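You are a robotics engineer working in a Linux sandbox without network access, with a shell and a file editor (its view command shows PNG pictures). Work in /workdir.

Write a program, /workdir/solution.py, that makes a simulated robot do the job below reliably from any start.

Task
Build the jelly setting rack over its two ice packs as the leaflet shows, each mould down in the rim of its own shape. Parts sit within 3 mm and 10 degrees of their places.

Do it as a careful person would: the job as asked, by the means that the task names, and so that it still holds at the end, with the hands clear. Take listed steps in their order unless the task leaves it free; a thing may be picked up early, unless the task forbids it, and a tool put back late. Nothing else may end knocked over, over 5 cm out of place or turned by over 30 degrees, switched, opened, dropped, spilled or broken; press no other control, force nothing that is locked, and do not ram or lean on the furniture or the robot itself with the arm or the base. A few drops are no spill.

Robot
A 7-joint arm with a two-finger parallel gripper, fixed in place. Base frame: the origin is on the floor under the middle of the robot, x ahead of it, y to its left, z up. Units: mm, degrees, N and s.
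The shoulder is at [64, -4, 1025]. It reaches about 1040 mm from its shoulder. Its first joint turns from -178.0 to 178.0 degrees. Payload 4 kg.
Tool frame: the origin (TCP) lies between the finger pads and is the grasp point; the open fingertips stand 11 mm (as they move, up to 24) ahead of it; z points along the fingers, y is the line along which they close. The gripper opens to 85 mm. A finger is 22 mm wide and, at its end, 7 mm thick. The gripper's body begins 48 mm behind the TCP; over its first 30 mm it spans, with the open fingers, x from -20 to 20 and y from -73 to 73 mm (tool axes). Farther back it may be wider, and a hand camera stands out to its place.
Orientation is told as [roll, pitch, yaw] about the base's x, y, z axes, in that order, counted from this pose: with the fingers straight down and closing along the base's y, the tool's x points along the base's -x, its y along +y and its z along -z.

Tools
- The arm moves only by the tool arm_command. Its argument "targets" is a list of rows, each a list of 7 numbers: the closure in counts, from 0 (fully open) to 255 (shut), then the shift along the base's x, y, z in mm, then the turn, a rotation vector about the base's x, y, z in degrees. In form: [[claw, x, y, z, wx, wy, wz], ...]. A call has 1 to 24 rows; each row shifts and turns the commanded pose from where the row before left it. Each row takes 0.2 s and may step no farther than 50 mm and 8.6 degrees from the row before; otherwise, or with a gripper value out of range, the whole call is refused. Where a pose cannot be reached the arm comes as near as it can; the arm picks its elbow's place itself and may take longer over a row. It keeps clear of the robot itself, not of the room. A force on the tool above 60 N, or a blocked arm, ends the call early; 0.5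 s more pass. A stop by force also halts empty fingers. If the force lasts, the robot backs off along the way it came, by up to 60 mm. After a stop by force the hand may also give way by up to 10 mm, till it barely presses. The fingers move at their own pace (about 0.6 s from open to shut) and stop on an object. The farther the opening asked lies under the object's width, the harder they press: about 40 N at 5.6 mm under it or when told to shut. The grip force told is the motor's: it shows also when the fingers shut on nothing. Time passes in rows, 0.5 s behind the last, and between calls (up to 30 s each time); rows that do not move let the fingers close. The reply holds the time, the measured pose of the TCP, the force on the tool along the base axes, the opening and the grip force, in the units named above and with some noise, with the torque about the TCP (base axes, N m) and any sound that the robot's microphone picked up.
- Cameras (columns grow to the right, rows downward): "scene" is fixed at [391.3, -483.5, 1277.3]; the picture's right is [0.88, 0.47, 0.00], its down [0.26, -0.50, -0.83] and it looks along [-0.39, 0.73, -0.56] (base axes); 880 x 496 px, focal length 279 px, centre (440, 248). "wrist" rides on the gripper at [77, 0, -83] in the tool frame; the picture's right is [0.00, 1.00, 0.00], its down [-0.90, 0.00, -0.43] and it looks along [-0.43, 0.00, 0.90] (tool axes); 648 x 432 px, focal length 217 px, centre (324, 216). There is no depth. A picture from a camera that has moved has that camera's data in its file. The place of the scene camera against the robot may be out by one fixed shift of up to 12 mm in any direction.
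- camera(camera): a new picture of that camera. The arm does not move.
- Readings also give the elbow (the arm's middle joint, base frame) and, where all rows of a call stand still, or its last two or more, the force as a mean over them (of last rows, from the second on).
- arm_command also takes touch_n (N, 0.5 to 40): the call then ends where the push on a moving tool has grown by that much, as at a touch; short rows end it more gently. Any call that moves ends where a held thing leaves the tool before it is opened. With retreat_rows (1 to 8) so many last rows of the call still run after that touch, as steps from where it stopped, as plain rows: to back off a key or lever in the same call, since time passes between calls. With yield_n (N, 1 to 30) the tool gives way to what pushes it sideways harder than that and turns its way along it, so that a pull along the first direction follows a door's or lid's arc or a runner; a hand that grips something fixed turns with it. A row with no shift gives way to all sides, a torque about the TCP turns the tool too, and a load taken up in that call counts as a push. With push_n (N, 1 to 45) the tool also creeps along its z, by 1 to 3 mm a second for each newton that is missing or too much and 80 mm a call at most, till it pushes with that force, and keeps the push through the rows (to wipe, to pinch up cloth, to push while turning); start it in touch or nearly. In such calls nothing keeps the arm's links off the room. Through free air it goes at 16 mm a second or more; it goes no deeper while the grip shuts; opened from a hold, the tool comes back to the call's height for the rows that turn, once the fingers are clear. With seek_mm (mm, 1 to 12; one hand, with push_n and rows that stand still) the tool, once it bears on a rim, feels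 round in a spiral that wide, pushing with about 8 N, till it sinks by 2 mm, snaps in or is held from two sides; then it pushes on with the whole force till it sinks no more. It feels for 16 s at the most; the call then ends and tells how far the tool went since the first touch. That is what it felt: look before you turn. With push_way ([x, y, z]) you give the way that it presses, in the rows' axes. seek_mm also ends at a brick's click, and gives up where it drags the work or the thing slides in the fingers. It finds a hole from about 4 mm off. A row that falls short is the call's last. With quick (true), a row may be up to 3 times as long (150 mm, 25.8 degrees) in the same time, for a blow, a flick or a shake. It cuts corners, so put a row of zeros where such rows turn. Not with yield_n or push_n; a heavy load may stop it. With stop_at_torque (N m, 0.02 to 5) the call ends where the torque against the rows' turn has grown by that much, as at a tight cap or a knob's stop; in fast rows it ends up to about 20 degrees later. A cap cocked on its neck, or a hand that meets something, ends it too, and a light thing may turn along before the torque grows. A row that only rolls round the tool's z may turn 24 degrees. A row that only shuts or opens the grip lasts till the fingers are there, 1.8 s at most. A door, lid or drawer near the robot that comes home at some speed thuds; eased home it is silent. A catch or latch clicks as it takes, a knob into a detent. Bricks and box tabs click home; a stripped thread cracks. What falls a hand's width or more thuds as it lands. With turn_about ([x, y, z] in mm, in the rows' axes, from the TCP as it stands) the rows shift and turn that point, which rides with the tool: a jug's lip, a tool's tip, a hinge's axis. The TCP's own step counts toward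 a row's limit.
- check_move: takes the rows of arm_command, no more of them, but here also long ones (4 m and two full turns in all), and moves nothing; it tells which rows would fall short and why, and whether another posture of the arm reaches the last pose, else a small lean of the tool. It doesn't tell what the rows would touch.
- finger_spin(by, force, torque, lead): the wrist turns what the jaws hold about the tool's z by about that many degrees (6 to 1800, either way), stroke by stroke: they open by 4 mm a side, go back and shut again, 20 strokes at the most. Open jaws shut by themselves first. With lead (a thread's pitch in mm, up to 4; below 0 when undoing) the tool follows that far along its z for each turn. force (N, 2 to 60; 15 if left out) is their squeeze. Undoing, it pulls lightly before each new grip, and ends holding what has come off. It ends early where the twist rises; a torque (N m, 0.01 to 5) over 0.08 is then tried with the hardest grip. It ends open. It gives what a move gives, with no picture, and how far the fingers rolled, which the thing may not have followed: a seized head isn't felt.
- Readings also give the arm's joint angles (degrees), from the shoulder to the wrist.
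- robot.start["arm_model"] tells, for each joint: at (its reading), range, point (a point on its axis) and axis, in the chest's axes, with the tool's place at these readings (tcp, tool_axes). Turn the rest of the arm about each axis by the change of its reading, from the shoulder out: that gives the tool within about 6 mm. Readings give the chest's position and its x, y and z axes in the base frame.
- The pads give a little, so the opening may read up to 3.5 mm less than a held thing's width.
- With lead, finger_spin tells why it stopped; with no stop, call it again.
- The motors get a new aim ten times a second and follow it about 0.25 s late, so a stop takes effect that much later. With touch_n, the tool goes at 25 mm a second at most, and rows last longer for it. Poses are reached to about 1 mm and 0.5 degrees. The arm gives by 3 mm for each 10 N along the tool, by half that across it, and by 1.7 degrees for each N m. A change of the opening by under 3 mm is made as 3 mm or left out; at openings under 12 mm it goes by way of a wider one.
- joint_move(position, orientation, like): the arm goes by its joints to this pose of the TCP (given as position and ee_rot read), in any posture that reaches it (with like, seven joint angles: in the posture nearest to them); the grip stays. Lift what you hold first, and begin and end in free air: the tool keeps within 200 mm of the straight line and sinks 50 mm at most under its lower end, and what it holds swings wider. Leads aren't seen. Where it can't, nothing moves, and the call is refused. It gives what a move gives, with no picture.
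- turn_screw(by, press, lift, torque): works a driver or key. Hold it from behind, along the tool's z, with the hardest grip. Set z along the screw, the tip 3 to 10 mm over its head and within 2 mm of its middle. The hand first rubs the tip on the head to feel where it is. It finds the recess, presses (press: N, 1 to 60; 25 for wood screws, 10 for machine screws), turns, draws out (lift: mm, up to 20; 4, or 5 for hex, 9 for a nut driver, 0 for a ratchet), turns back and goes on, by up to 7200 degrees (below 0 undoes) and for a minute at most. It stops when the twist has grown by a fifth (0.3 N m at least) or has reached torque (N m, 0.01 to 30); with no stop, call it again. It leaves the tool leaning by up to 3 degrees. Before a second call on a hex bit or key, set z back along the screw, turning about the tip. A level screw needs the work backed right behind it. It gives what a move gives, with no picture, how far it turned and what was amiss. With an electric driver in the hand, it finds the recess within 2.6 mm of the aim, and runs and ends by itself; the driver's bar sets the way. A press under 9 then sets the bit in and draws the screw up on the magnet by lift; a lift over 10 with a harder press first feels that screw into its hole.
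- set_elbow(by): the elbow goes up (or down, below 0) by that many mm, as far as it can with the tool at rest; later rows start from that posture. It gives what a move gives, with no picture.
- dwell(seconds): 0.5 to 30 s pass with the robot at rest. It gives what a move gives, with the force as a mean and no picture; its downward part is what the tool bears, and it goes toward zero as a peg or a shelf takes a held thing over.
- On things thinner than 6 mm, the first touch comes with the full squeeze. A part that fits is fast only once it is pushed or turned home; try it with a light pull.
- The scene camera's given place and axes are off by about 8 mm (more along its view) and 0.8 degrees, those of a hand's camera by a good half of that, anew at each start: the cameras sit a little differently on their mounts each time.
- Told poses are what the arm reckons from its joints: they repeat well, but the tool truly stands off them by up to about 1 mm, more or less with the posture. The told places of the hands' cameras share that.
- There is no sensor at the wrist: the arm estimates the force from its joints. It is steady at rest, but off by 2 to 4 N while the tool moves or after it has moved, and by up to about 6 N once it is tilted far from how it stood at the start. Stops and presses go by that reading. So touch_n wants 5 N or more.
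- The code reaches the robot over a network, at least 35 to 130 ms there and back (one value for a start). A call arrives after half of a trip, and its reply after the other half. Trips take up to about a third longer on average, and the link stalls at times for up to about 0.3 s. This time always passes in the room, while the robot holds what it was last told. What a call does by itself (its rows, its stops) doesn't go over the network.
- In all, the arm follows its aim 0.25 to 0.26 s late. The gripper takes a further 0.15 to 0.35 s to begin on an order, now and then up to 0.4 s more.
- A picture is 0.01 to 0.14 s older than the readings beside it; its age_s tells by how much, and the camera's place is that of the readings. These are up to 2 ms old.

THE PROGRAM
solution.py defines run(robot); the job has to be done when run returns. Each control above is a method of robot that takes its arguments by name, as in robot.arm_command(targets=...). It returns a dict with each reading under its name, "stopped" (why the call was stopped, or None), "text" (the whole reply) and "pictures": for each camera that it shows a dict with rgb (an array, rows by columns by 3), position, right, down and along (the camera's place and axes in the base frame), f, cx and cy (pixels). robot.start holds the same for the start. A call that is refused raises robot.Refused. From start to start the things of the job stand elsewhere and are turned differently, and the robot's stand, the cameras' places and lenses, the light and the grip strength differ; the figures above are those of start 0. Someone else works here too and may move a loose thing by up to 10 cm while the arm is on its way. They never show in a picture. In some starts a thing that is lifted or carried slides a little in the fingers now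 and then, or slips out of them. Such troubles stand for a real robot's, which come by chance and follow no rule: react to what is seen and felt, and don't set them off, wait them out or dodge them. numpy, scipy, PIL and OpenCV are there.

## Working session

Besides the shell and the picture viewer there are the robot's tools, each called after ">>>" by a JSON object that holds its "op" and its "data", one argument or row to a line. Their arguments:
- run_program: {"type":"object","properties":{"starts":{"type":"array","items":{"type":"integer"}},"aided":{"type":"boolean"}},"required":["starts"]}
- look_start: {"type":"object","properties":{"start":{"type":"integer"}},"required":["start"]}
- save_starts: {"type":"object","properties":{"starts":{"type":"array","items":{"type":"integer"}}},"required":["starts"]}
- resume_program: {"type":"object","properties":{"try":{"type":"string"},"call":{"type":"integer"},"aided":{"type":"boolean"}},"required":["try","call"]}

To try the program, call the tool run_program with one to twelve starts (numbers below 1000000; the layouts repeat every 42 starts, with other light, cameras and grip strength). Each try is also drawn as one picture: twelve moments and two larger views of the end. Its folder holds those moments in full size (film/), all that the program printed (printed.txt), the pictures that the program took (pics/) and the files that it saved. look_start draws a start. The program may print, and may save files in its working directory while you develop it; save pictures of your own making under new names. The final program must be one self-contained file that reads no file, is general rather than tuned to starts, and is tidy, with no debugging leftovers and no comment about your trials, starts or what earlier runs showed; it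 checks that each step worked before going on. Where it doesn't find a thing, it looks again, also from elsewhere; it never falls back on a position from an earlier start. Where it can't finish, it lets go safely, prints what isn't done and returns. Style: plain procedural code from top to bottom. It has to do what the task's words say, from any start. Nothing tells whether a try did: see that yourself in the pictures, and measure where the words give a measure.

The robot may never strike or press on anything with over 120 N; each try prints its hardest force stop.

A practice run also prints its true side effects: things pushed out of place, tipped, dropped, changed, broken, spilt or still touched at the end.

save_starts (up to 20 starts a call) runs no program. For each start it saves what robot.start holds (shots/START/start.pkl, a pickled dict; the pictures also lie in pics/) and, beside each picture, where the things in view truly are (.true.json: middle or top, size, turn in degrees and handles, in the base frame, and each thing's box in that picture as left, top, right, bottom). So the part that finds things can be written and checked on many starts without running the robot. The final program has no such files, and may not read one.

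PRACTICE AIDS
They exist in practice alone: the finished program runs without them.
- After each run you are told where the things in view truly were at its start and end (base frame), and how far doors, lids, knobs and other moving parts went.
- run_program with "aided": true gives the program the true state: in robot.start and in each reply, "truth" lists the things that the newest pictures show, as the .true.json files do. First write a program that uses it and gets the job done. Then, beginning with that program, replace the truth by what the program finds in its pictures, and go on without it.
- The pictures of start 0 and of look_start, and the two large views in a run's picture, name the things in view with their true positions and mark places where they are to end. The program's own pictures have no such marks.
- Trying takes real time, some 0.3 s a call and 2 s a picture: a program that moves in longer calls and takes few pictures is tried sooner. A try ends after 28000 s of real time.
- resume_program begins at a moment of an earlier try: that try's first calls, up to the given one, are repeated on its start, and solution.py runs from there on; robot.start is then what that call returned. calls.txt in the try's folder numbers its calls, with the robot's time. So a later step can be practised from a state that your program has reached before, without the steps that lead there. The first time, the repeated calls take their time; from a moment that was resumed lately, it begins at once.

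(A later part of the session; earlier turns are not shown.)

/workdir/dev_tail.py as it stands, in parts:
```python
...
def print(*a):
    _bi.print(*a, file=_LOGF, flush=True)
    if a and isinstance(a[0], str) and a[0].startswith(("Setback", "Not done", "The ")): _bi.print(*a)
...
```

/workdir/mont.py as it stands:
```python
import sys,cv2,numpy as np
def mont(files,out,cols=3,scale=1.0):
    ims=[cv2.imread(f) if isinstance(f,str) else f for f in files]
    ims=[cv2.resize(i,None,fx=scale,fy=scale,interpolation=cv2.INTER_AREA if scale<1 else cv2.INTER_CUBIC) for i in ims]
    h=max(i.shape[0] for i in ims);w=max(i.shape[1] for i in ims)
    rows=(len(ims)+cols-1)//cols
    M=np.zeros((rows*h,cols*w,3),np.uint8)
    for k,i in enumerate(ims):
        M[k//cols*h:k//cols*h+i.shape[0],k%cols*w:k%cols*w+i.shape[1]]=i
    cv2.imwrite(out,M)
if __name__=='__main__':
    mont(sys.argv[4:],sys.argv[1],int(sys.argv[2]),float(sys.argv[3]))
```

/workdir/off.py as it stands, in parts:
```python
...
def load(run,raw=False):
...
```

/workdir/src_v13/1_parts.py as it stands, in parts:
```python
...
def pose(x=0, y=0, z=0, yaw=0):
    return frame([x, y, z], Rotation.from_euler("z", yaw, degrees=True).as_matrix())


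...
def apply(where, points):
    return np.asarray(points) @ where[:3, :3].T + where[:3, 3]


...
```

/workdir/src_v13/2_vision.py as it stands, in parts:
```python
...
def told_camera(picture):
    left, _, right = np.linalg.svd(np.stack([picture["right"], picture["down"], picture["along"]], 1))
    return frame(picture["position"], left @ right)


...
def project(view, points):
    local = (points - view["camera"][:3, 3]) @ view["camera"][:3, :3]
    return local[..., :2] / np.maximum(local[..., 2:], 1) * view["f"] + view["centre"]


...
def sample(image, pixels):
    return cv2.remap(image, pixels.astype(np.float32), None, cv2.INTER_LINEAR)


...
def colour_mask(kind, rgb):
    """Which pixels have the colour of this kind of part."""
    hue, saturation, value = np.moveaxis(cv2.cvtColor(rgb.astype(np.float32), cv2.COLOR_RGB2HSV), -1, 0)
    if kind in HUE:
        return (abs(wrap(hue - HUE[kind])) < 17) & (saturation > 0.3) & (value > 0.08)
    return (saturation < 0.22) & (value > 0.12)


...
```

>>> {"op": "run_program", "data": {
  "starts": [1016,1017,1018,1019,1020,1021,1022,1023]
}}

```text
start 1016: the program ran to its end; ended at 736 s after 475 calls; force stops 0; side effects: none; picture: runs/045_start1016/film.png
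truly, at the start (base frame, mm): ice pan middle [712.0, 272.0, 759.0], turned -79.0 degrees; flat ice pack middle [516.0, 369.0, 753.0], turned -85.0 degrees; flat ice pack middle [522.0, 294.0, 753.0], turned -85.0 degrees; mould deck middle [587.0, 612.0, 761.0], turned -93.0 degrees; deep heart mould middle [623.0, 13.0, 755.0], turned -86.0 degrees; deep heart mould middle [548.0, 8.0, 755.0], turned -86.0 degrees; deep star mould middle [559.0, -142.0, 755.0], turned -86.0 degrees; deep star mould middle [699.0, 18.0, 755.0], turned -86.0 degrees; deep leaf mould middle [707.0, -132.0, 755.0], turned -86.0 degrees; deep leaf mould middle [632.0, -137.0, 755.0], turned -86.0 degrees; mould deck middle [743.0, 604.0, 761.0], turned -93.0 degrees; deep square mould middle [777.0, -52.0, 755.0], turned -86.0 degrees; deep square mould middle [702.0, -57.0, 755.0], turned -86.0 degrees; deep triangle mould middle [557.0, -66.0, 755.0], turned -86.0 degrees; deep triangle mould middle [776.0, 24.0, 755.0], turned -86.0 degrees; deep hexagon mould middle [627.0, -62.0, 755.0], turned -86.0 degrees
truly, at the end (base frame, mm): ice pan middle [712.0, 272.0, 759.0], turned -79.0 degrees; mould deck middle [711.0, 271.0, 786.0], turned -79.0 degrees; deep heart mould middle [686.0, 207.0, 783.0], turned 101.0 degrees; deep star mould middle [676.0, 263.0, 783.0], turned -115.0 degrees; deep leaf mould middle [664.0, 321.0, 783.0], turned -79.0 degrees; mould deck middle [712.0, 271.0, 846.0], turned -79.0 degrees; deep square mould middle [736.0, 335.0, 843.0], turned -79.0 degrees; deep square mould middle [687.0, 207.0, 843.0], turned -79.0 degrees; deep triangle mould middle [678.0, 268.0, 843.0], turned -19.0 degrees; deep triangle mould middle [752.0, 279.0, 843.0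], turned -79.0 degrees; deep hexagon mould middle [759.0, 221.0, 843.0], turned -79.0 degrees; deep hexagon mould middle [664.0, 321.0, 843.0], turned -79.0 degrees; rack leg middle [784.0, 185.0, 803.0], turned -105.0 degrees; rack leg middle [676.0, 164.0, 803.0], turned -74.0 degrees; rack leg middle [747.0, 378.0, 803.0], turned -75.0 degrees; rack leg middle [639.0, 357.0, 803.0], turned -74.0 degrees
The rack is built.

start 1017: the program ran to its end; ended at 685 s after 442 calls; force stops 0; side effects: none; picture: runs/045_start1017/film.png
truly, at the start (base frame, mm): ice pan middle [730.0, 272.0, 759.0], turned -89.0 degrees; flat ice pack middle [553.0, 361.0, 753.0], turned -96.0 degrees; flat ice pack middle [545.0, 286.0, 753.0], turned -96.0 degrees; mould deck middle [568.0, 583.0, 761.0], turned -92.0 degrees; deep heart mould middle [620.0, 32.0, 755.0], turned -88.0 degrees; deep heart mould middle [545.0, 29.0, 755.0], turned -88.0 degrees; deep star mould middle [551.0, -121.0, 755.0], turned -88.0 degrees; deep star mould middle [695.0, 34.0, 755.0], turned -88.0 degrees; deep leaf mould middle [699.0, -115.0, 755.0], turned -88.0 degrees; deep leaf mould middle [624.0, -118.0, 755.0], turned -88.0 degrees; mould deck middle [724.0, 576.0, 761.0], turned -92.0 degrees; deep square mould middle [771.0, -38.0, 755.0], turned -88.0 degrees; deep square mould middle [696.0, -40.0, 755.0], turned -88.0 degrees; deep triangle mould middle [551.0, -46.0, 755.0], turned -88.0 degrees; deep triangle mould middle [773.0, 37.0, 755.0], turned -88.0 degrees; deep hexagon mould middle [621.0, -43.0, 755.0], turned -88.0 degrees
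truly, at the end (base frame, mm): ice pan middle [730.0, 272.0, 759.0], turned -89.0 degrees; mould deck middle [730.0, 272.0, 786.0], turned -89.0 degrees; deep heart mould middle [693.0, 214.0, 783.0], turned 91.0 degrees; deep star mould middle [695.0, 272.0, 783.0], turned -53.0 degrees; deep leaf mould middle [693.0, 329.0, 783.0], turned -89.0 degrees; deep leaf mould middle [767.0, 213.0, 783.0], turned -89.0 degrees; mould deck middle [730.0, 271.0, 846.0], turned -90.0 degrees; deep square mould middle [767.0, 329.0, 843.0], turned -90.0 degrees; deep square mould middle [693.0, 214.0, 843.0], turned -91.0 degrees; deep triangle mould middle [695.0, 275.0, 843.0], turned -30.0 degrees; deep triangle mould middle [772.0, 273.0, 843.0], turned -90.0 degrees; deep hexagon mould middle [693.0, 330.0, 843.0], turned -90.0 degrees; deep hexagon mould middle [767.0, 214.0, 843.0], turned -89.0 degrees; rack leg middle [785.0, 174.0, 803.0], turned -96.0 degrees; rack leg middle [674.0, 369.0, 803.0], turned -95.0 degrees; rack leg middle [784.0, 370.0, 803.0], turned -95.0 degrees
The rack is built.

start 1018: the program ran to its end; ended at 739 s after 484 calls; force stops 0; side effects: none; picture: runs/045_start1018/film.png
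truly, at the start (base frame, mm): ice pan middle [576.0, 311.0, 759.0], turned -98.0 degrees; flat ice pack middle [388.0, 413.0, 753.0], turned -94.0 degrees; flat ice pack middle [383.0, 337.0, 753.0], turned -94.0 degrees; mould deck middle [430.0, 651.0, 761.0], turned -84.0 degrees; deep heart mould middle [469.0, 106.0, 755.0], turned -91.0 degrees; deep heart mould middle [394.0, 108.0, 755.0], turned -91.0 degrees; deep star mould middle [390.0, -43.0, 755.0], turned -91.0 degrees; deep star mould middle [544.0, 104.0, 755.0], turned -91.0 degrees; deep leaf mould middle [538.0, -46.0, 755.0], turned -91.0 degrees; deep leaf mould middle [463.0, -44.0, 755.0], turned -91.0 degrees; mould deck middle [585.0, 668.0, 761.0], turned -84.0 degrees; deep square mould middle [615.0, 27.0, 755.0], turned -91.0 degrees; deep square mould middle [540.0, 29.0, 755.0], turned -91.0 degrees; deep triangle mould middle [395.0, 33.0, 755.0], turned -91.0 degrees; deep triangle mould middle [622.0, 102.0, 755.0], turned -91.0 degrees; deep hexagon mould middle [465.0, 31.0, 755.0], turned -91.0 degrees
truly, at the end (base frame, mm): ice pan middle [570.0, 373.0, 759.0], turned -97.0 degrees; mould deck middle [570.0, 372.0, 786.0], turned -97.0 degrees; deep heart mould middle [525.0, 320.0, 783.0], turned 83.0 degrees; deep star mould middle [534.0, 379.0, 783.0], turned -61.0 degrees; deep leaf mould middle [541.0, 434.0, 783.0], turned -97.0 degrees; mould deck middle [569.0, 372.0, 846.0], turned -97.0 degrees; deep square mould middle [526.0, 319.0, 843.0], turned -98.0 degrees; deep square mould middle [614.0, 425.0, 843.0], turned -97.0 degrees; deep triangle mould middle [536.0, 380.0, 843.0], turned -37.0 degrees; deep triangle mould middle [611.0, 367.0, 843.0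], turned -97.0 degrees; deep hexagon mould middle [540.0, 435.0, 843.0], turned -96.0 degrees; deep hexagon mould middle [599.0, 310.0, 843.0], turned -97.0 degrees; rack leg middle [502.0, 282.0, 803.0], turned -101.0 degrees; rack leg middle [611.0, 269.0, 803.0], turned -94.0 degrees; rack leg middle [527.0, 476.0, 803.0], turned -101.0 degrees; rack leg middle [636.0, 463.0, 803.0], turned -98.0 degrees
Setback: the pack has slipped.
The pack has slipped out of the fingers.
The rack is built.

start 1019: the program ran to its end; ended at 729 s after 474 calls; force stops 0; side effects: none; picture: runs/045_start1019/film.png
truly, at the start (base frame, mm): ice pan middle [643.0, 337.0, 759.0], turned -79.0 degrees; flat ice pack middle [457.0, 419.0, 753.0], turned -94.0 degrees; flat ice pack middle [452.0, 343.0, 753.0], turned -94.0 degrees; mould deck middle [472.0, 668.0, 761.0], turned -93.0 degrees; deep heart mould middle [523.0, 92.0, 755.0], turned -93.0 degrees; deep heart mould middle [448.0, 96.0, 755.0], turned -93.0 degrees; deep star mould middle [440.0, -54.0, 755.0], turned -93.0 degrees; deep star mould middle [598.0, 87.0, 755.0], turned -93.0 degrees; deep leaf mould middle [588.0, -62.0, 755.0], turned -93.0 degrees; deep leaf mould middle [513.0, -58.0, 755.0], turned -93.0 degrees; mould deck middle [627.0, 660.0, 761.0], turned -93.0 degrees; deep square mould middle [667.0, 9.0, 755.0], turned -93.0 degrees; deep square mould middle [592.0, 13.0, 755.0], turned -93.0 degrees; deep triangle mould middle [447.0, 21.0, 755.0], turned -93.0 degrees; deep triangle mould middle [676.0, 83.0, 755.0], turned -93.0 degrees; deep hexagon mould middle [517.0, 17.0, 755.0], turned -93.0 degrees
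truly, at the end (base frame, mm): ice pan middle [643.0, 337.0, 759.0], turned -79.0 degrees; mould deck middle [643.0, 337.0, 786.0], turned -79.0 degrees; deep heart mould middle [617.0, 273.0, 783.0], turned 101.0 degrees; deep star mould middle [609.0, 329.0, 783.0], turned -115.0 degrees; deep leaf mould middle [596.0, 388.0, 783.0], turned -79.0 degrees; deep leaf mould middle [689.0, 287.0, 783.0], turned -79.0 degrees; mould deck middle [643.0, 337.0, 846.0], turned -80.0 degrees; deep square mould middle [618.0, 274.0, 843.0], turned -79.0 degrees; deep square mould middle [669.0, 401.0, 843.0], turned -80.0 degrees; deep triangle mould middle [608.0, 334.0, 843.0], turned -20.0 degrees; deep triangle mould middle [684.0, 345.0, 843.0], turned -79.0 degrees; deep hexagon mould middle [690.0, 287.0, 843.0], turned -79.0 degrees; deep hexagon mould middle [597.0, 387.0, 843.0], turned -140.0 degrees; rack leg middle [679.0, 443.0, 803.0], turned -84.0 degrees; rack leg middle [607.0, 230.0, 803.0], turned -84.0 degrees; rack leg middle [572.0, 423.0, 803.0], turned -84.0 degrees
The rack is built.

start 1020: the program ran to its end; ended at 711 s after 464 calls; force stops 0; side effects: none; picture: runs/045_start1020/film.png
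truly, at the start (base frame, mm): ice pan middle [597.0, 325.0, 759.0], turned -91.0 degrees; flat ice pack middle [413.0, 419.0, 753.0], turned -88.0 degrees; flat ice pack middle [416.0, 343.0, 753.0], turned -88.0 degrees; mould deck middle [491.0, 671.0, 761.0], turned -91.0 degrees; deep heart mould middle [528.0, 88.0, 755.0], turned -93.0 degrees; deep heart mould middle [453.0, 92.0, 755.0], turned -93.0 degrees; deep star mould middle [446.0, -58.0, 755.0], turned -93.0 degrees; deep star mould middle [603.0, 84.0, 755.0], turned -93.0 degrees; deep leaf mould middle [594.0, -66.0, 755.0], turned -93.0 degrees; deep leaf mould middle [519.0, -62.0, 755.0], turned -93.0 degrees; mould deck middle [647.0, 668.0, 761.0], turned -91.0 degrees; deep square mould middle [673.0, 6.0, 755.0], turned -93.0 degrees; deep square mould middle [598.0, 9.0, 755.0], turned -93.0 degrees; deep triangle mould middle [452.0, 17.0, 755.0], turned -93.0 degrees; deep triangle mould middle [681.0, 80.0, 755.0], turned -93.0 degrees; deep hexagon mould middle [523.0, 13.0, 755.0], turned -93.0 degrees
truly, at the end (base frame, mm): ice pan middle [597.0, 325.0, 759.0], turned -91.0 degrees; mould deck middle [597.0, 325.0, 786.0], turned -91.0 degrees; mould deck middle [597.0, 325.0, 846.0], turned -90.0 degrees; deep square mould middle [635.0, 383.0, 843.0], turned -90.0 degrees; deep square mould middle [559.0, 267.0, 843.0], turned -90.0 degrees; deep triangle mould middle [639.0, 325.0, 843.0], turned -90.0 degrees; deep triangle mould middle [562.0, 329.0, 843.0], turned -30.0 degrees; deep hexagon mould middle [561.0, 383.0, 843.0], turned -91.0 degrees; deep hexagon mould middle [633.0, 266.0, 843.0], turned -90.0 degrees; rack leg middle [541.0, 227.0, 803.0], turned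 -88.0 degrees; rack leg middle [652.0, 227.0, 803.0], turned -89.0 degrees; rack leg middle [543.0, 424.0, 803.0], turned -89.0 degrees; rack leg middle [653.0, 422.0, 803.0], turned -89.0 degrees; ice tray middle [416.0, 330.0, 748.0], turned -88.0 degrees; shapes tray middle [560.0, 11.0, 748.0], turned -93.0 degrees; leaflet middle [868.0, 320.0, 873.0], turned -90.0 degrees
The rack is built.

start 1021: the program ran to its end; ended at 720 s after 467 calls; force stops 0; side effects: none; picture: runs/045_start1021/film.png
truly, at the start (base frame, mm): ice pan middle [627.0, 175.0, 759.0], turned -77.0 degrees; flat ice pack middle [439.0, 261.0, 753.0], turned -87.0 degrees; flat ice pack middle [443.0, 185.0, 753.0], turned -87.0 degrees; mould deck middle [458.0, 505.0, 761.0], turned -93.0 degrees; deep heart mould middle [521.0, -90.0, 755.0], turned -89.0 degrees; deep heart mould middle [446.0, -92.0, 755.0], turned -89.0 degrees; deep star mould middle [450.0, -242.0, 755.0], turned -89.0 degrees; deep star mould middle [596.0, -89.0, 755.0], turned -89.0 degrees; deep leaf mould middle [598.0, -239.0, 755.0], turned -89.0 degrees; deep leaf mould middle [523.0, -240.0, 755.0], turned -89.0 degrees; mould deck middle [614.0, 496.0, 761.0], turned -93.0 degrees; deep square mould middle [671.0, -162.0, 755.0], turned -89.0 degrees; deep square mould middle [596.0, -164.0, 755.0], turned -89.0 degrees; deep triangle mould middle [451.0, -167.0, 755.0], turned -89.0 degrees; deep triangle mould middle [674.0, -87.0, 755.0], turned -89.0 degrees; deep hexagon mould middle [521.0, -165.0, 755.0], turned -89.0 degrees
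truly, at the end (base frame, mm): ice pan middle [627.0, 175.0, 759.0], turned -77.0 degrees; mould deck middle [628.0, 175.0, 786.0], turned -77.0 degrees; deep heart mould middle [603.0, 111.0, 783.0], turned 102.0 degrees; deep star mould middle [592.0, 168.0, 783.0], turned -41.0 degrees; deep leaf mould middle [579.0, 223.0, 783.0], turned -77.0 degrees; mould deck middle [628.0, 175.0, 846.0], turned -77.0 degrees; deep square mould middle [605.0, 110.0, 843.0], turned -78.0 degrees; deep square mould middle [651.0, 240.0, 843.0], turned -77.0 degrees; deep triangle mould middle [593.0, 172.0, 843.0], turned -17.0 degrees; deep triangle mould middle [668.0, 185.0, 843.0], turned -77.0 degrees; deep hexagon mould middle [677.0, 127.0, 843.0], turned -77.0 degrees; deep hexagon mould middle [579.0, 224.0, 843.0], turned -137.0 degrees; rack leg middle [596.0, 67.0, 803.0], turned -74.0 degrees; rack leg middle [552.0, 258.0, 803.0], turned -74.0 degrees; rack leg middle [660.0, 282.0, 803.0], turned -75.0 degrees; rack leg middle [703.0, 91.0, 803.0], turned -74.0 degrees
The rack is built.

start 1022: the program ran to its end; ended at 738 s after 473 calls; force stops 0; side effects: none; picture: runs/045_start1022/film.png
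truly, at the start (base frame, mm): ice pan middle [622.0, 235.0, 759.0], turned -109.0 degrees; flat ice pack middle [423.0, 310.0, 753.0], turned -89.0 degrees; flat ice pack middle [425.0, 234.0, 753.0], turned -89.0 degrees; mould deck middle [488.0, 565.0, 761.0], turned -90.0 degrees; deep heart mould middle [528.0, -17.0, 755.0], turned -94.0 degrees; deep heart mould middle [453.0, -12.0, 755.0], turned -94.0 degrees; deep star mould middle [443.0, -162.0, 755.0], turned -94.0 degrees; deep star mould middle [603.0, -23.0, 755.0], turned -94.0 degrees; deep leaf mould middle [591.0, -172.0, 755.0], turned -94.0 degrees; deep leaf mould middle [516.0, -167.0, 755.0], turned -94.0 degrees; mould deck middle [644.0, 565.0, 761.0], turned -90.0 degrees; deep square mould middle [671.0, -102.0, 755.0], turned -94.0 degrees; deep square mould middle [596.0, -97.0, 755.0], turned -94.0 degrees; deep triangle mould middle [451.0, -87.0, 755.0], turned -94.0 degrees; deep triangle mould middle [680.0, -28.0, 755.0], turned -94.0 degrees; deep hexagon mould middle [521.0, -92.0, 755.0], turned -94.0 degrees
truly, at the end (base frame, mm): ice pan middle [622.0, 235.0, 759.0], turned -109.0 degrees; mould deck middle [622.0, 235.0, 786.0], turned -109.0 degrees; deep heart mould middle [568.0, 193.0, 783.0], turned 71.0 degrees; deep star mould middle [589.0, 248.0, 783.0], turned -73.0 degrees; deep leaf mould middle [606.0, 302.0, 783.0], turned -109.0 degrees; mould deck middle [622.0, 235.0, 846.0], turned -109.0 degrees; deep square mould middle [568.0, 192.0, 843.0], turned -109.0 degrees; deep square mould middle [676.0, 277.0, 843.0], turned -110.0 degrees; deep triangle mould middle [591.0, 250.0, 843.0], turned -50.0 degrees; deep triangle mould middle [662.0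, 220.0, 843.0], turned -109.0 degrees; deep hexagon mould middle [607.0, 301.0, 843.0], turned -109.0 degrees; deep hexagon mould middle [639.0, 167.0, 843.0], turned -109.0 degrees; rack leg middle [642.0, 125.0, 803.0], turned -111.0 degrees; rack leg middle [602.0, 345.0, 803.0], turned -76.0 degrees; rack leg middle [538.0, 161.0, 803.0], turned -78.0 degrees; rack leg middle [706.0, 310.0, 803.0], turned -78.0 degrees
The rack is built.

start 1023: the program ran to its end; ended at 696 s after 466 calls; force stops 0; side effects: none; picture: runs/045_start1023/film.png
truly, at the start (base frame, mm): ice pan middle [622.0, 215.0, 759.0], turned -105.0 degrees; flat ice pack middle [410.0, 317.0, 753.0], turned -84.0 degrees; flat ice pack middle [418.0, 242.0, 753.0], turned -84.0 degrees; mould deck middle [472.0, 548.0, 761.0], turned -91.0 degrees; deep heart mould middle [535.0, 2.0, 755.0], turned -92.0 degrees; deep heart mould middle [460.0, 4.0, 755.0], turned -92.0 degrees; deep star mould middle [456.0, -146.0, 755.0], turned -92.0 degrees; deep star mould middle [610.0, -1.0, 755.0], turned -92.0 degrees; deep leaf mould middle [604.0, -151.0, 755.0], turned -92.0 degrees; deep leaf mould middle [529.0, -148.0, 755.0], turned -92.0 degrees; mould deck middle [628.0, 546.0, 761.0], turned -91.0 degrees; deep square mould middle [681.0, -78.0, 755.0], turned -92.0 degrees; deep square mould middle [606.0, -76.0, 755.0], turned -92.0 degrees; deep triangle mould middle [461.0, -71.0, 755.0], turned -92.0 degrees; deep triangle mould middle [688.0, -3.0, 755.0], turned -92.0 degrees; deep hexagon mould middle [531.0, -73.0, 755.0], turned -92.0 degrees
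truly, at the end (base frame, mm): ice pan middle [622.0, 215.0, 759.0], turned -105.0 degrees; mould deck middle [621.0, 215.0, 786.0], turned -105.0 degrees; deep heart mould middle [571.0, 169.0, 783.0], turned 75.0 degrees; deep star mould middle [587.0, 225.0, 783.0], turned -69.0 degrees; deep leaf mould middle [600.0, 282.0, 783.0], turned -104.0 degrees; mould deck middle [622.0, 216.0, 846.0], turned -104.0 degrees; deep square mould middle [672.0, 263.0, 843.0], turned -104.0 degrees; deep square mould middle [571.0, 168.0, 843.0], turned -105.0 degrees; deep triangle mould middle [589.0, 228.0, 843.0], turned -45.0 degrees; deep triangle mould middle [662.0, 206.0, 843.0], turned -105.0 degrees; deep hexagon mould middle [600.0, 281.0, 843.0], turned -104.0 degrees; deep hexagon mould middle [643.0, 150.0, 843.0], turned -105.0 degrees; rack leg middle [699.0, 297.0, 803.0], turned -98.0 degrees; rack leg middle [593.0, 325.0, 803.0], turned -99.0 degrees; rack leg middle [650.0, 107.0, 803.0], turned -98.0 degrees; rack leg middle [544.0, 135.0, 803.0], turned -99.0 degrees
The rack is built.
```

```bash
cd /workdir; ls runs/045_start1018 runs/045_start1018/film; cat runs/045_start1018/printed.txt; head -80 runs/045_start1018/calls.txt | cut -c1-170; ls runs/045_start1018/pics | grep png | head -40 | tr '\n' ' '; cat t32.py
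```

```text
runs/045_start1018:
calls.txt
film
film.png
pics
printed.txt
solution.py

runs/045_start1018/film:
00_0s.png
01_32s.png
02_87s.png
03_115s.png
04_151s.png
05_190s.png
06_251s.png
07_315s.png
08_390s.png
09_483s.png
10_604s.png
11_739s.png
Setback: the pack has slipped.
The pack has slipped out of the fingers.
The rack is built.
1 8.0 s joint_move
2 10.9 s arm_command
3 11.7 s arm_command
4 11.7 s camera
5 15.1 s arm_command
6 15.8 s arm_command
7 15.9 s camera
8 19.1 s arm_command
9 19.8 s arm_command
10 19.9 s camera
11 25.3 s arm_command
12 26.1 s arm_command
13 26.1 s camera
14 31.5 s arm_command
15 32.6 s arm_command
16 33.3 s arm_command
17 33.4 s camera
18 38.0 s arm_command
19 38.7 s arm_command
20 38.8 s camera
21 41.7 s arm_command
22 42.5 s arm_command
23 42.5 s camera
24 46.7 s arm_command
25 47.4 s arm_command
26 47.5 s camera
27 80.7 s arm_command
28 81.6 s arm_command
29 81.7 s camera
30 82.9 s arm_command
31 83.6 s arm_command
32 84.4 s arm_command
33 86.5 s arm_command
34 88.2 s arm_command
35 89.7 s arm_command
36 92.2 s arm_command
37 93.8 s arm_command
38 93.8 s camera
39 96.9 s arm_command
40 97.7 s arm_command
41 99.2 s arm_command
42 101.8 s arm_command
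43 102.5 s arm_command
44 102.6 s camera
45 106.0 s arm_command
46 106.7 s arm_command
47 106.8 s camera
48 115.5 s arm_command
49 116.2 s arm_command
50 116.3 s camera
51 119.7 s arm_command
52 120.4 s arm_command
53 120.4 s camera
54 125.6 s arm_command
55 126.3 s arm_command
56 126.3 s camera
57 127.6 s arm_command
58 128.4 s arm_command
59 129.1 s arm_command
60 131.3 s arm_command
61 132.9 s arm_command
62 134.5 s arm_command
63 135.8 s arm_command
64 137.3 s arm_command
65 137.4 s camera
66 139.1 s arm_command
67 139.8 s arm_command
68 140.6 s arm_command
69 142.3 s arm_command
70 143.8 s arm_command
71 145.5 s arm_command
72 145.6 s camera
73 147.1 s arm_command
74 147.9 s arm_command
75 147.9 s camera
76 150.9 s arm_command
77 151.6 s arm_command
78 151.7 s camera
79 153.1 s arm_command
80 155.2 s arm_command
000_scene.png 000_wrist.png 005_wrist.png 009_wrist.png 012_wrist.png 016_wrist.png 021_wrist.png 025_wrist.png 028_wrist.png 032_wrist.png 036_wrist.png 047_wrist.png 054_wrist.png 058_wrist.png 062_wrist.png 065_wrist.png 069_wrist.png 079_wrist.png 087_wrist.png 090_wrist.png 094_wrist.png 102_wrist.png 107_wrist.png 111_wrist.png 114_wrist.png 125_wrist.png 128_wrist.png 134_wrist.png 137_wrist.png 141_wrist.png 151_wrist.png 158_wrist.png 162_wrist.png 165_wrist.png 174_wrist.png 182_wrist.png 185_wrist.png 188_wrist.png 196_wrist.png 201_wrist.png from off import *
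import re
from PIL import Image, ImageDraw
PAN={26:(626,255,96),27:(567,177,-88),28:(687,208,-86),29:(608,306,-75),30:(621,322,-101),31:(549,321,-89),32:(618,245,-88),33:(568,337,-95),34:(731,263,-85),35:(675,364,-70),36:(566,232,-108),37:(611,311,-71),38:(636,368,-97),39:(731,270,80),40:(700,233,-85),41:(670,265,-68)}
def top(f,pan,z):
    j=json.load(open(f[:-4]+'.json')); rgb=np.asarray(Image.open(f).convert('RGB'))
    cam=told_camera(j); v={'camera':cam,'f':j['f'],'centre':np.array([j['cx'],j['cy']])-.5}
    g=np.stack(np.meshgrid(np.arange(-135,135,.72),np.arange(-92,92,.72)[::-1]),-1)
    pts=apply(pose(*pan[:2],0,pan[2]),np.concatenate([g,np.full(g.shape[:2]+(1,),z)],-1))
    px=project(v,pts); inside=((px>0)&(px<[648,432])).all(-1).mean()
    return sample(rgb,px),inside,cam
def col(img,kind): return colour_mask(kind,img.astype(np.float32)/255).mean()
A=Image.new('RGB',(375*4,256*4)); B=A.copy()
for i,(s,pan) in enumerate(PAN.items()):
    fs=sorted(glob.glob(f'runs/0[34]?_start{s}/pics/*_wrist.png'))[9:]
    best=(0,None); lower=None
    for f in fs[:14]:
        im,ins,cam=top(f,pan,760); sc=min(col(im[:,:187],'pack'),col(im[:,188:],'pack'))*(cam[2,3]>880)
        if sc>best[0]: best=(sc,im)
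    A.paste(Image.fromarray(best[1]),(375*(i%4),256*(i//4))); ImageDraw.Draw(A).text((375*(i%4)+4,256*(i//4)+4),str(s),fill='red')
    for f in fs:
        im,ins,cam=top(f,pan,785)
        if ins>.93 and cam[2,3]>960 and col(im,'teal deck')<.02 and min(col(im,k) for k in('heart','star','leaf'))>.02 and np.linalg.norm(cam[:2,3]-pan[:2])<95: lower=im
    if lower is not None: B.paste(Image.fromarray(lower),(375*(i%4),256*(i//4)))
    ImageDraw.Draw(B).text((375*(i%4)+4,256*(i//4)+4),str(s),fill='red')
A.save('view/final_packs.png'); B.save('view/final_lower.png')
```

View /workdir/runs/045_start1018/film.png

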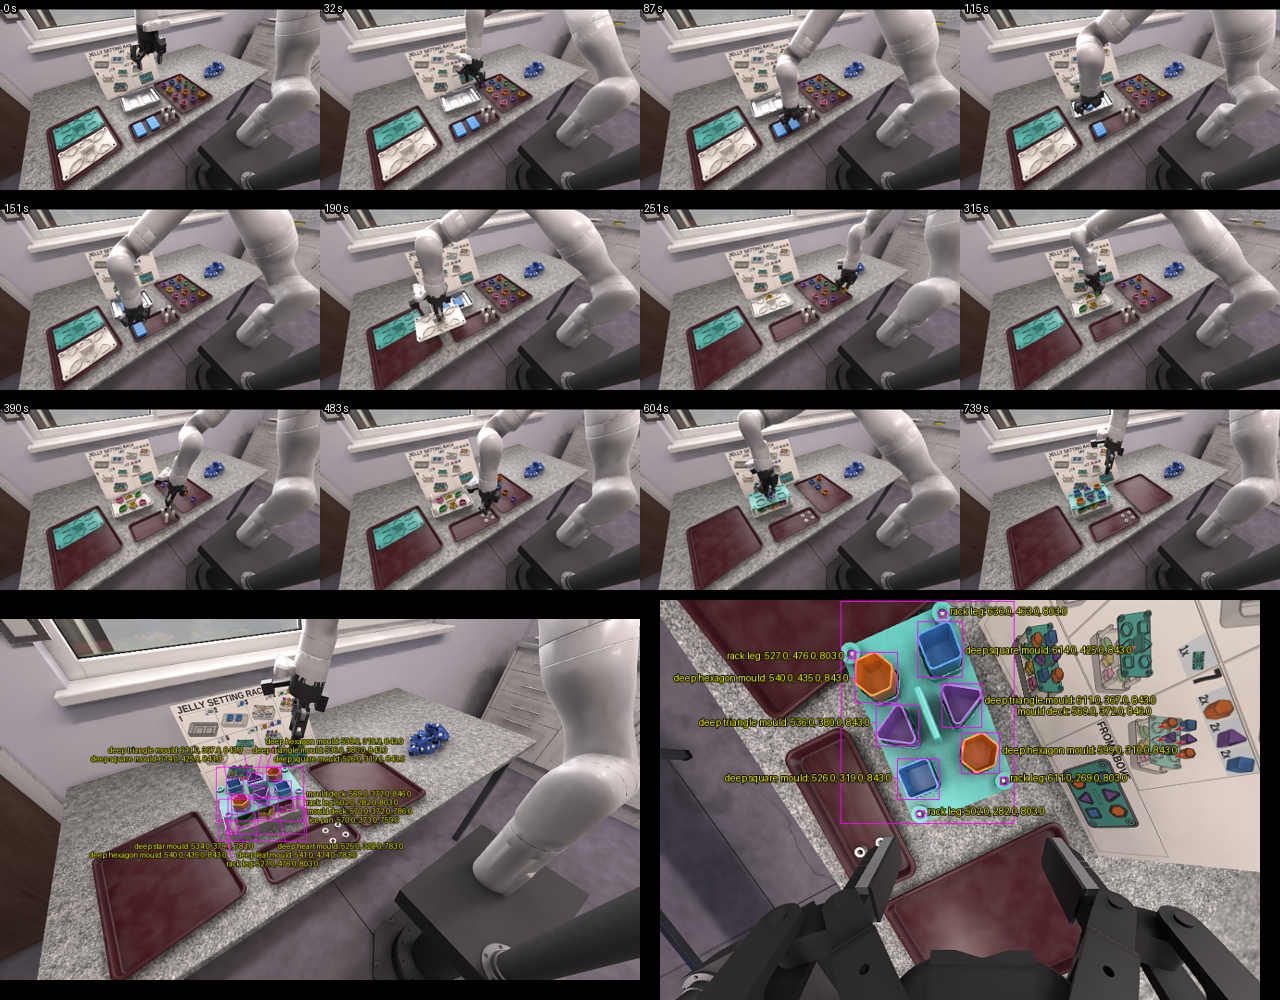

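```bash
cd /workdir && python3 - <<'E'
import re
s=open('t31.py').read()
D='''1008 P690,289,-92 W689,289,-92 he650,233,88 st654,291,-56 le655,349,-92 T689,289,-92 sq729,345,-92 sq650,232,-92 tr655,294,-33 tr731,287,-90 hx655,348,-92 hx725,230,-92 po740,189,0 po631,193,0 po748,384,0 po639,389,0
1009 P535,265,-88 W536,266,-88 he501,207,93 st500,265,-52 le496,322,-88 T535,265,-87 sq570,324,-88 sq501,205,-87 tr500,267,-27 tr577,268,-87 hx575,209,-87 hx496,322,-87 po477,361,0 po595,170,0 po485,165,0 po586,365,0
1010 P694,302,90 W694,301,-90 he657,243,90 st658,302,-53 le656,359,-89 T694,302,-89 sq659,243,-90 sq731,359,-90 tr659,305,-30 tr736,302,-89 hx656,358,-89 hx731,243,-90 po639,399,0 po640,203,0 po748,399,0 po750,204,0
1011 P671,285,-99 W670,286,-99 he625,234,81 st635,291,-63 le642,348,-99 T670,286,-99 sq625,234,-99 sq716,337,-99 tr637,294,-39 tr712,280,-99 hx642,348,-99 hx698,222,-39 po631,391,0 po709,180,0 po740,374,0 po601,197,0
1012 P668,314,-103 W668,314,-103 he619,265,77 st634,322,-66 le645,378,-103 T668,314,-103 sq619,265,-104 sq717,362,-103 tr636,325,-43 tr708,305,-103 hx691,249,-103 hx645,378,-103 po593,230,0 po700,205,0 po744,397,0 po637,421,0
1013 P686,295,-92 W686,295,-92 he648,238,88 st651,297,-56 le650,354,-91 T686,295,-91 sq725,352,-91 sq648,238,-91 tr652,299,-31 tr728,293,-91 hx650,354,-91 hx722,236,-91 po739,196,0 po629,198,0 po744,391,0 po634,394,0
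1014 P632,273,-84 W632,273,-84 he601,211,96 st597,268,-120 le590,327,-84 T632,273,-84 sq602,211,-84 sq664,333,-84 tr597,273,-24 tr674,277,-85 hx675,218,-85 hx590,327,-84 po697,181,0 po568,364,0 po678,375,0 po587,170,0
1015 P701,218,-85 W701,218,-85 he668,159,95 st666,216,-49 le660,273,-85 T701,218,-86 sq733,278,-85 sq668,157,-85 tr667,219,-26 tr743,222,-85 hx661,273,-85 hx743,163,-86 po764,124,0 po654,116,0 po748,320,0 po638,311,0
1016 P712,272,-79 W711,271,-79 he686,207,101 st676,263,-115 le664,321,-79 T712,271,-79 sq736,335,-79 sq687,207,-79 tr678,268,-19 tr752,279,-79 hx759,221,-79 hx664,321,-79 po784,185,0 po676,164,0 po747,378,0 po639,357,0
1017 P730,272,-89 W730,272,-89 he693,214,91 st695,272,-53 le693,329,-89 le767,213,-89 T730,271,-90 sq767,329,-90 sq693,214,-91 tr695,275,-30 tr772,273,-90 hx693,330,-90 hx767,214,-89 po785,174,0 po674,369,0 po784,370,0
1018 P570,373,-97 W570,372,-97 he525,320,83 st534,379,-61 le541,434,-97 T569,372,-97 sq526,319,-98 sq614,425,-97 tr536,380,-37 tr611,367,-97 hx540,435,-96 hx599,310,-97 po502,282,0 po611,269,0 po527,476,0 po636,463,0
1019 P643,337,-79 W643,337,-79 he617,273,101 st609,329,-115 le596,388,-79 le689,287,-79 T643,337,-80 sq618,274,-79 sq669,401,-80 tr608,334,-20 tr684,345,-79 hx690,287,-79 hx597,387,-140 po679,443,0 po607,230,0 po572,423,0
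1020 P597,325,-91 W597,325,-91 T597,325,-90 sq635,383,-90 sq559,267,-90 tr639,325,-90 tr562,329,-30 hx561,383,-91 hx633,266,-90 po541,227,0 po652,227,0 po543,424,0 po653,422,0
1021 P627,175,-77 W628,175,-77 he603,111,102 st592,168,-41 le579,223,-77 T628,175,-77 sq605,110,-78 sq651,240,-77 tr593,172,-17 tr668,185,-77 hx677,127,-77 hx579,224,-137 po596,67,0 po552,258,0 po660,282,0 po703,91,0
1022 P622,235,-109 W622,235,-109 he568,193,71 st589,248,-73 le606,302,-109 T622,235,-109 sq568,192,-109 sq676,277,-110 tr591,250,-50 tr662,220,-109 hx607,301,-109 hx639,167,-109 po642,125,0 po602,345,0 po538,161,0 po706,310,0
1023 P622,215,-105 W621,215,-105 he571,169,75 st587,225,-69 le600,282,-104 T622,216,-104 sq672,263,-104 sq571,168,-105 tr589,228,-45 tr662,206,-105 hx600,281,-104 hx643,150,-105 po699,297,0 po593,325,0 po650,107,0 po544,135,0'''
open('truth_v2.txt','w').write(D+'\n')
s=re.sub(r"D='''.*?'''","D=open('truth_v2.txt').read().strip()",s,flags=re.S); open('t42.py','w').write(s)
E
python3 t42.py
cat > t43.py <<'E'
from off import *
import re,sys
from PIL import Image, ImageDraw
PAN={int(l.split()[0]):[float(x) for x in re.findall(r'-?\d+',l.split()[1])] for l in open('truth_v2.txt')}
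PAN={s:p for s,p in PAN.items() if int(sys.argv[1])<=s<=int(sys.argv[2])}
def cam_of(f):
    j=json.load(open(f[:-4]+'.json')); return {'camera':told_camera(j),'f':j['f'],'centre':np.array([j['cx'],j['cy']])-.5}
def top(f,pan,z):
    v=cam_of(f); rgb=np.asarray(Image.open(f).convert('RGB'))
    g=np.stack(np.meshgrid(np.arange(-135,135,.72),np.arange(-92,92,.72)[::-1]),-1)
    px=project(v,apply(pose(*pan[:2],0,pan[2]),np.concatenate([g,np.full(g.shape[:2]+(1,),z)],-1)))
    return sample(rgb,px),((px>0)&(px<[648,432])).all(-1).mean(),v['camera']
def col(img,kind): return colour_mask(kind,img.astype(np.float32)/255).mean()
n=(len(PAN)+3)//4; A=Image.new('RGB',(375*4,256*n)); B=A.copy()
for i,(s,pan) in enumerate(PAN.items()):
    fs=sorted(glob.glob(f'runs/0??_start{s}/pics/*_wrist.png'),key=lambda f:int(f.split('/')[-1].split('_')[0]))[9:]
    packs=None
    for f in fs[:26]:
        im,ins,cam=top(f,pan,760)
        if np.linalg.norm(cam[:2,3]-pan[:2])>260: continue
        if col(im,'star')>.01 : break
        if min(col(im[70:186,100:160],'pack'),col(im[70:186,215:275],'pack'))>.6: packs=im
    lower=(0,None)
    for f in fs[30:]:
        im,ins,cam=top(f,pan,790)
        if col(im,'teal deck')>.1: break
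        sc=min(col(h,k) for k in('heart','star','leaf') for h in (im[:128],im[128:]))
        if np.linalg.norm(cam[:2,3]-pan[:2])<130 and sc>.008 and sc*ins/np.linalg.norm([*(cam[:2,3]-pan[:2]),40])>lower[0]: lower=(sc*ins/np.linalg.norm([*(cam[:2,3]-pan[:2]),40]),im)
    for M,im in ((A,packs),(B,lower[1])):
        if im is not None: M.paste(Image.fromarray(im),(375*(i%4),256*(i//4)))
        ImageDraw.Draw(M).text((375*(i%4)+4,256*(i//4)+4),str(s),fill='red')
A.save('view/final_packs.png'); B.save('view/final_lower.png')
E
python3 t43.py 1008 1023; python3 - <<'E'
from PIL import Image
import glob
fs=sorted(glob.glob('/workdir/runs/045_start1018/film/*.png'))
ims=[Image.open(f).convert('RGB') for f in (fs[0],fs[1],fs[2],fs[11])]; w,h=ims[0].size; print(w,h)
M=Image.new('RGB',(1400,900))
for i,im in enumerate(ims): M.paste(im.crop((int(w*.25),int(h*.3),int(w*.7),int(h*.8))).resize((700,450),Image.BICUBIC),(700*(i%2),450*(i//2)))
M.save('/workdir/view/a.png')
E
```

```text
1008 15 parts; worst offset from the pan-based place 1.6 po worst turn 2
1009 15 parts; worst offset from the pan-based place 1.9 po worst turn 1
1010 15 parts; worst offset from the pan-based place 2.2 sq worst turn 1
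1011 15 parts; worst offset from the pan-based place 1.5 tr worst turn 0
1012 15 parts; worst offset from the pan-based place 1.3 tr worst turn 1
1013 15 parts; worst offset from the pan-based place 1.7 po worst turn 1
1014 15 parts; worst offset from the pan-based place 2.0 sq worst turn 1
1015 15 parts; worst offset from the pan-based place 2.3 he worst turn 1
1016 15 parts; worst offset from the pan-based place 1.6 st worst turn 0
1017 15 parts; worst offset from the pan-based place 2.0 po worst turn 2
1018 15 parts; worst offset from the pan-based place 1.6 po worst turn 1
1019 15 parts; worst offset from the pan-based place 1.7 po worst turn 1
1020 12 parts; worst offset from the pan-based place 2.0 po worst turn 1
1021 15 parts; worst offset from the pan-based place 1.7 po worst turn 1
1022 15 parts; worst offset from the pan-based place 1.7 tr worst turn 1
1023 15 parts; worst offset from the pan-based place 2.2 po worst turn 1
640 400
```

View /workdir/view/a.png

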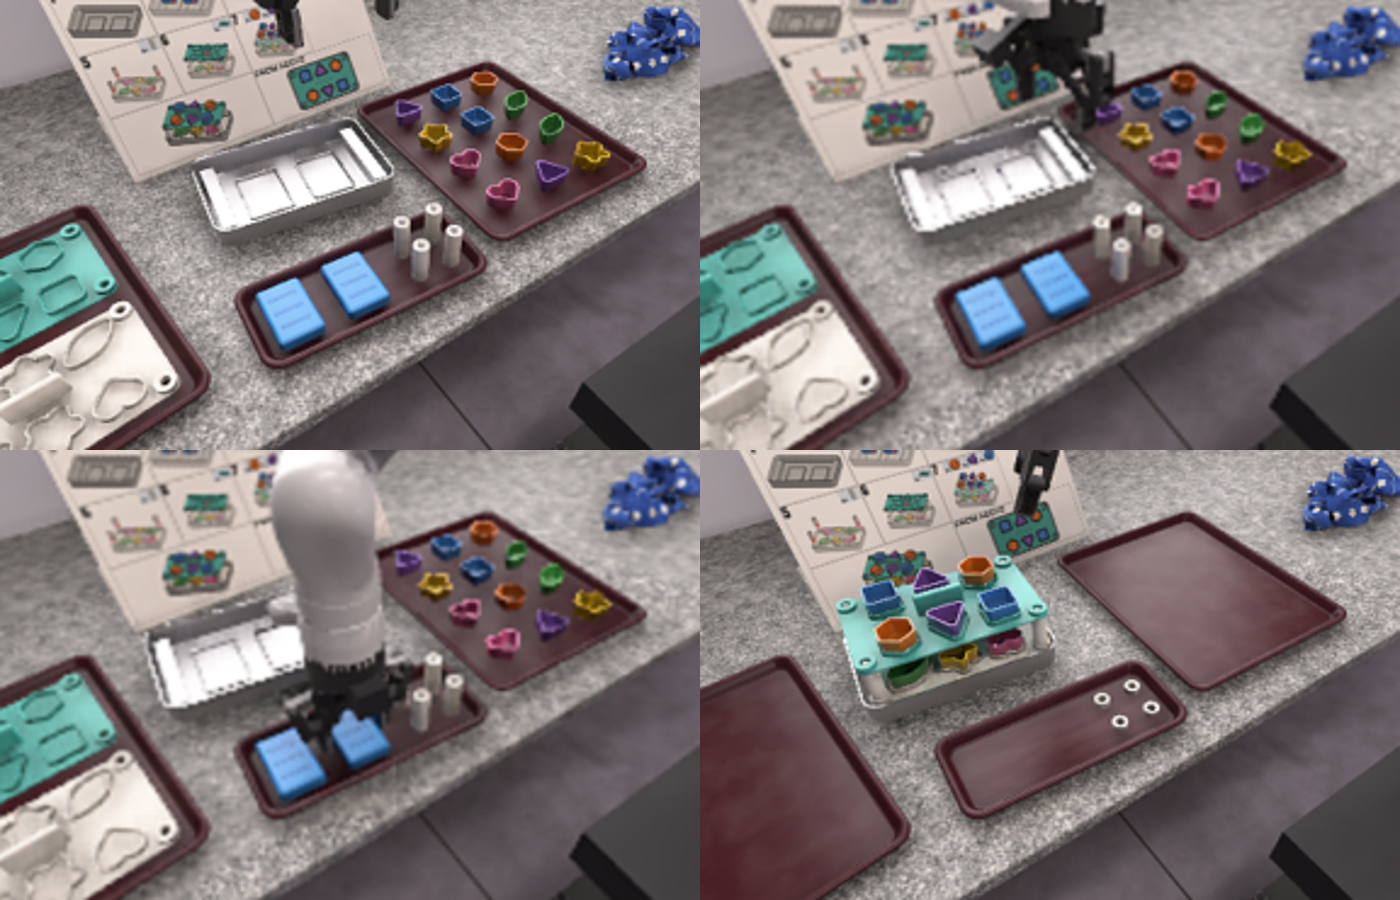

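View /workdir/view/final_packs.png

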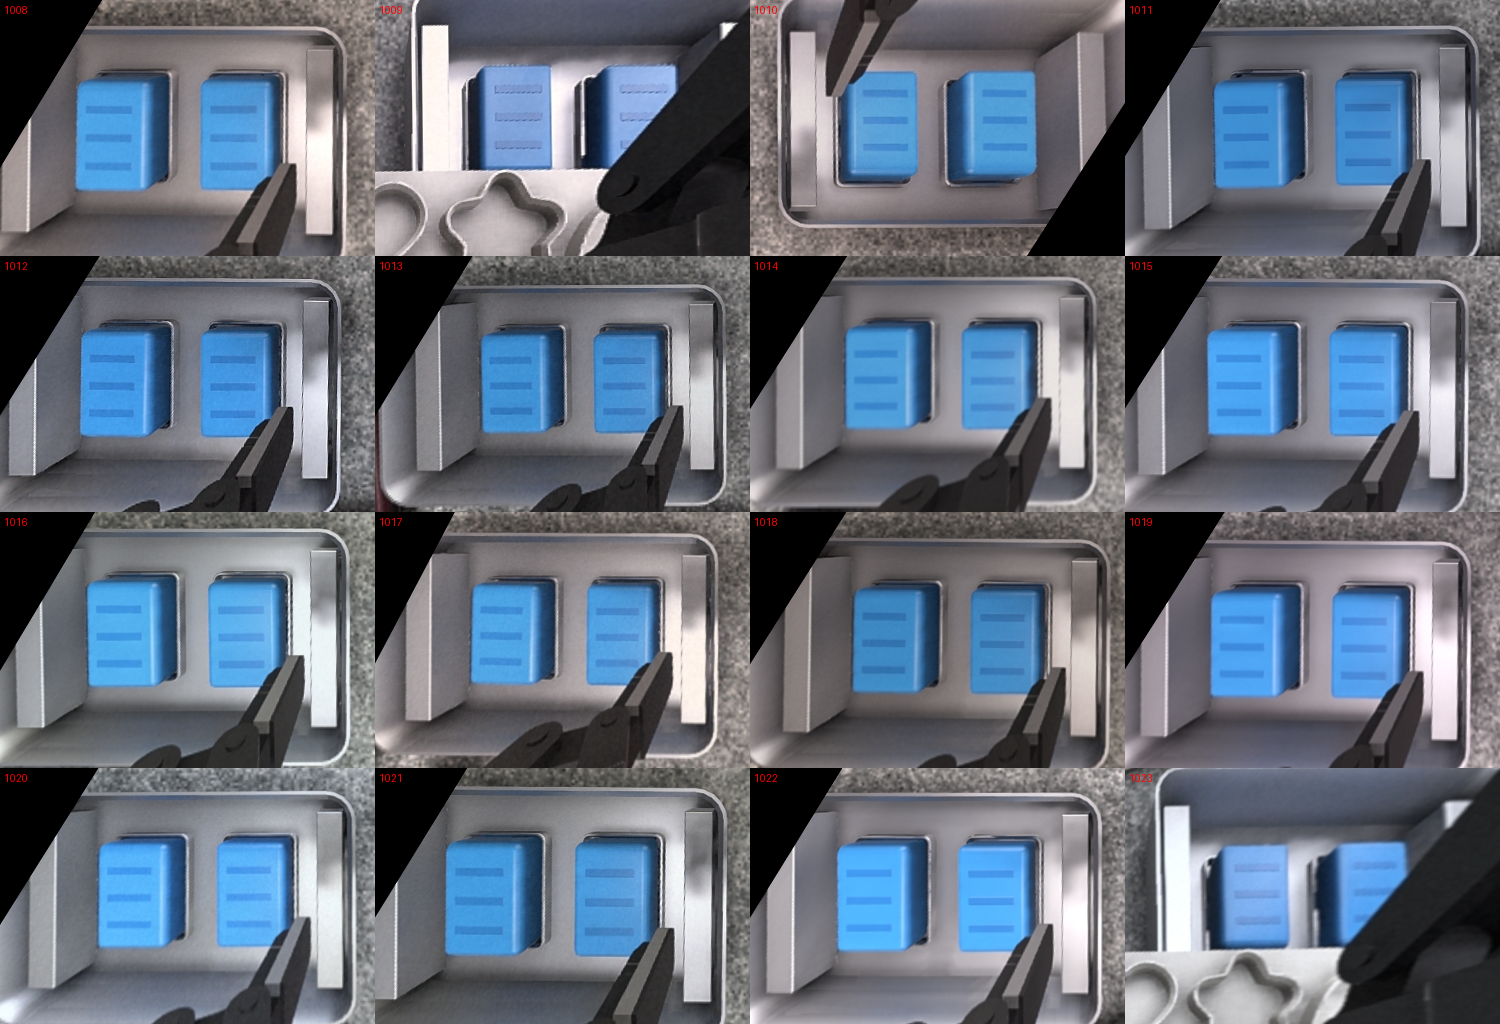

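View /workdir/view/final_lower.png

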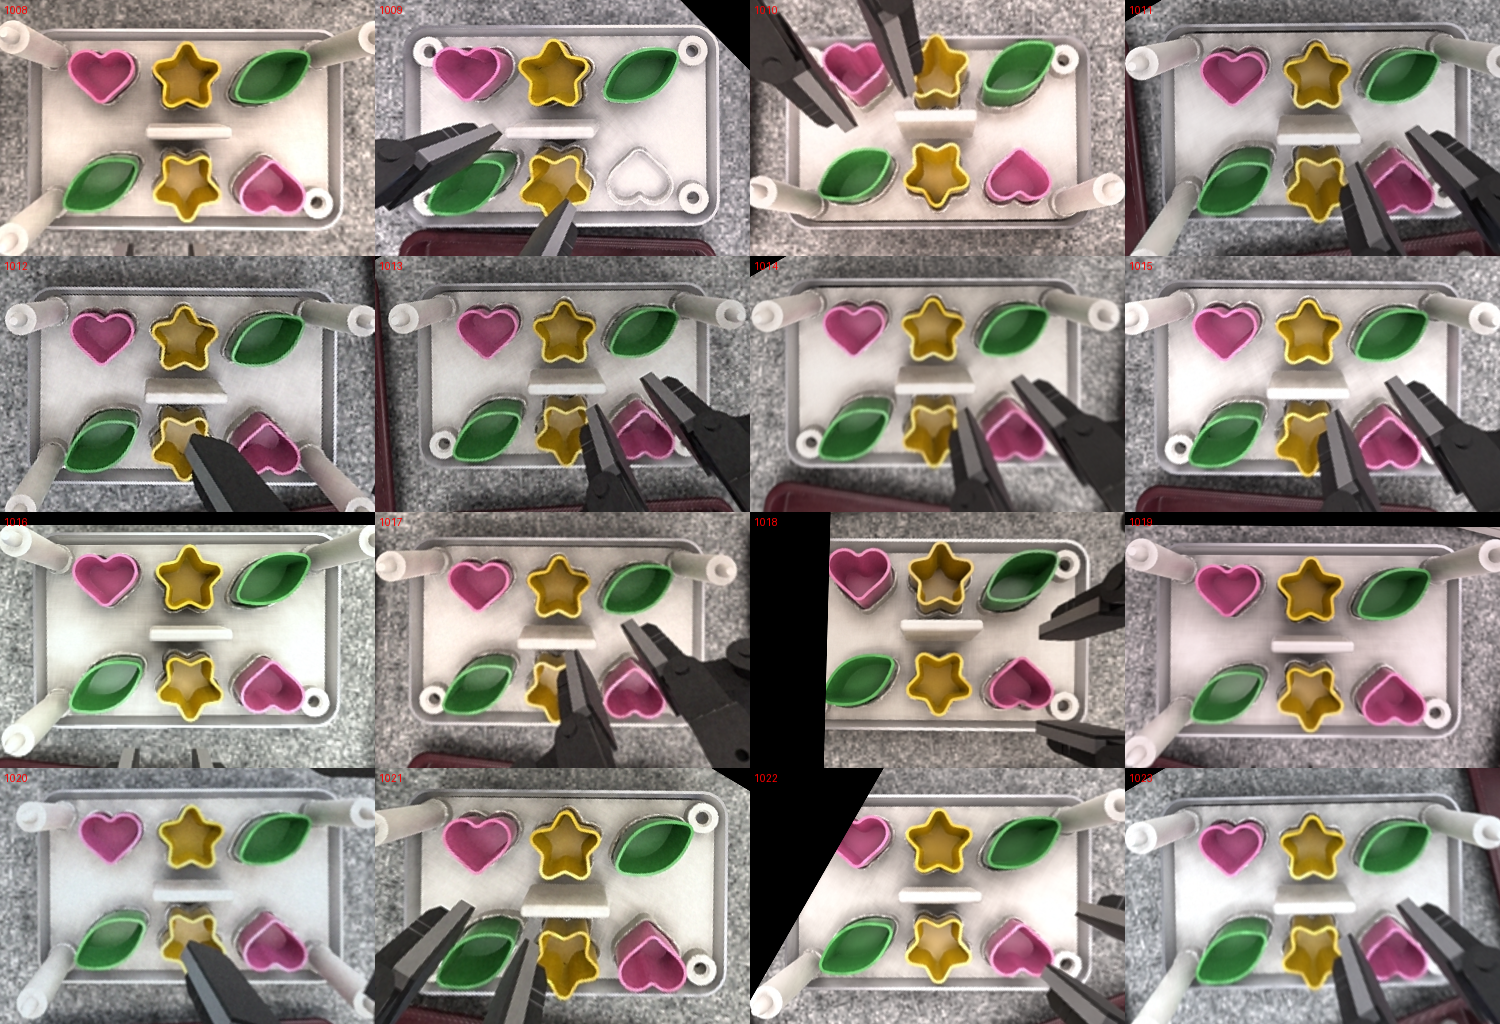

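```bash
cd /workdir; md5sum solution.py final_v2.py
```

```text
21dcb73d04668fbc66cb08ac14fe2290  solution.py
21dcb73d04668fbc66cb08ac14fe2290  final_v2.py
```

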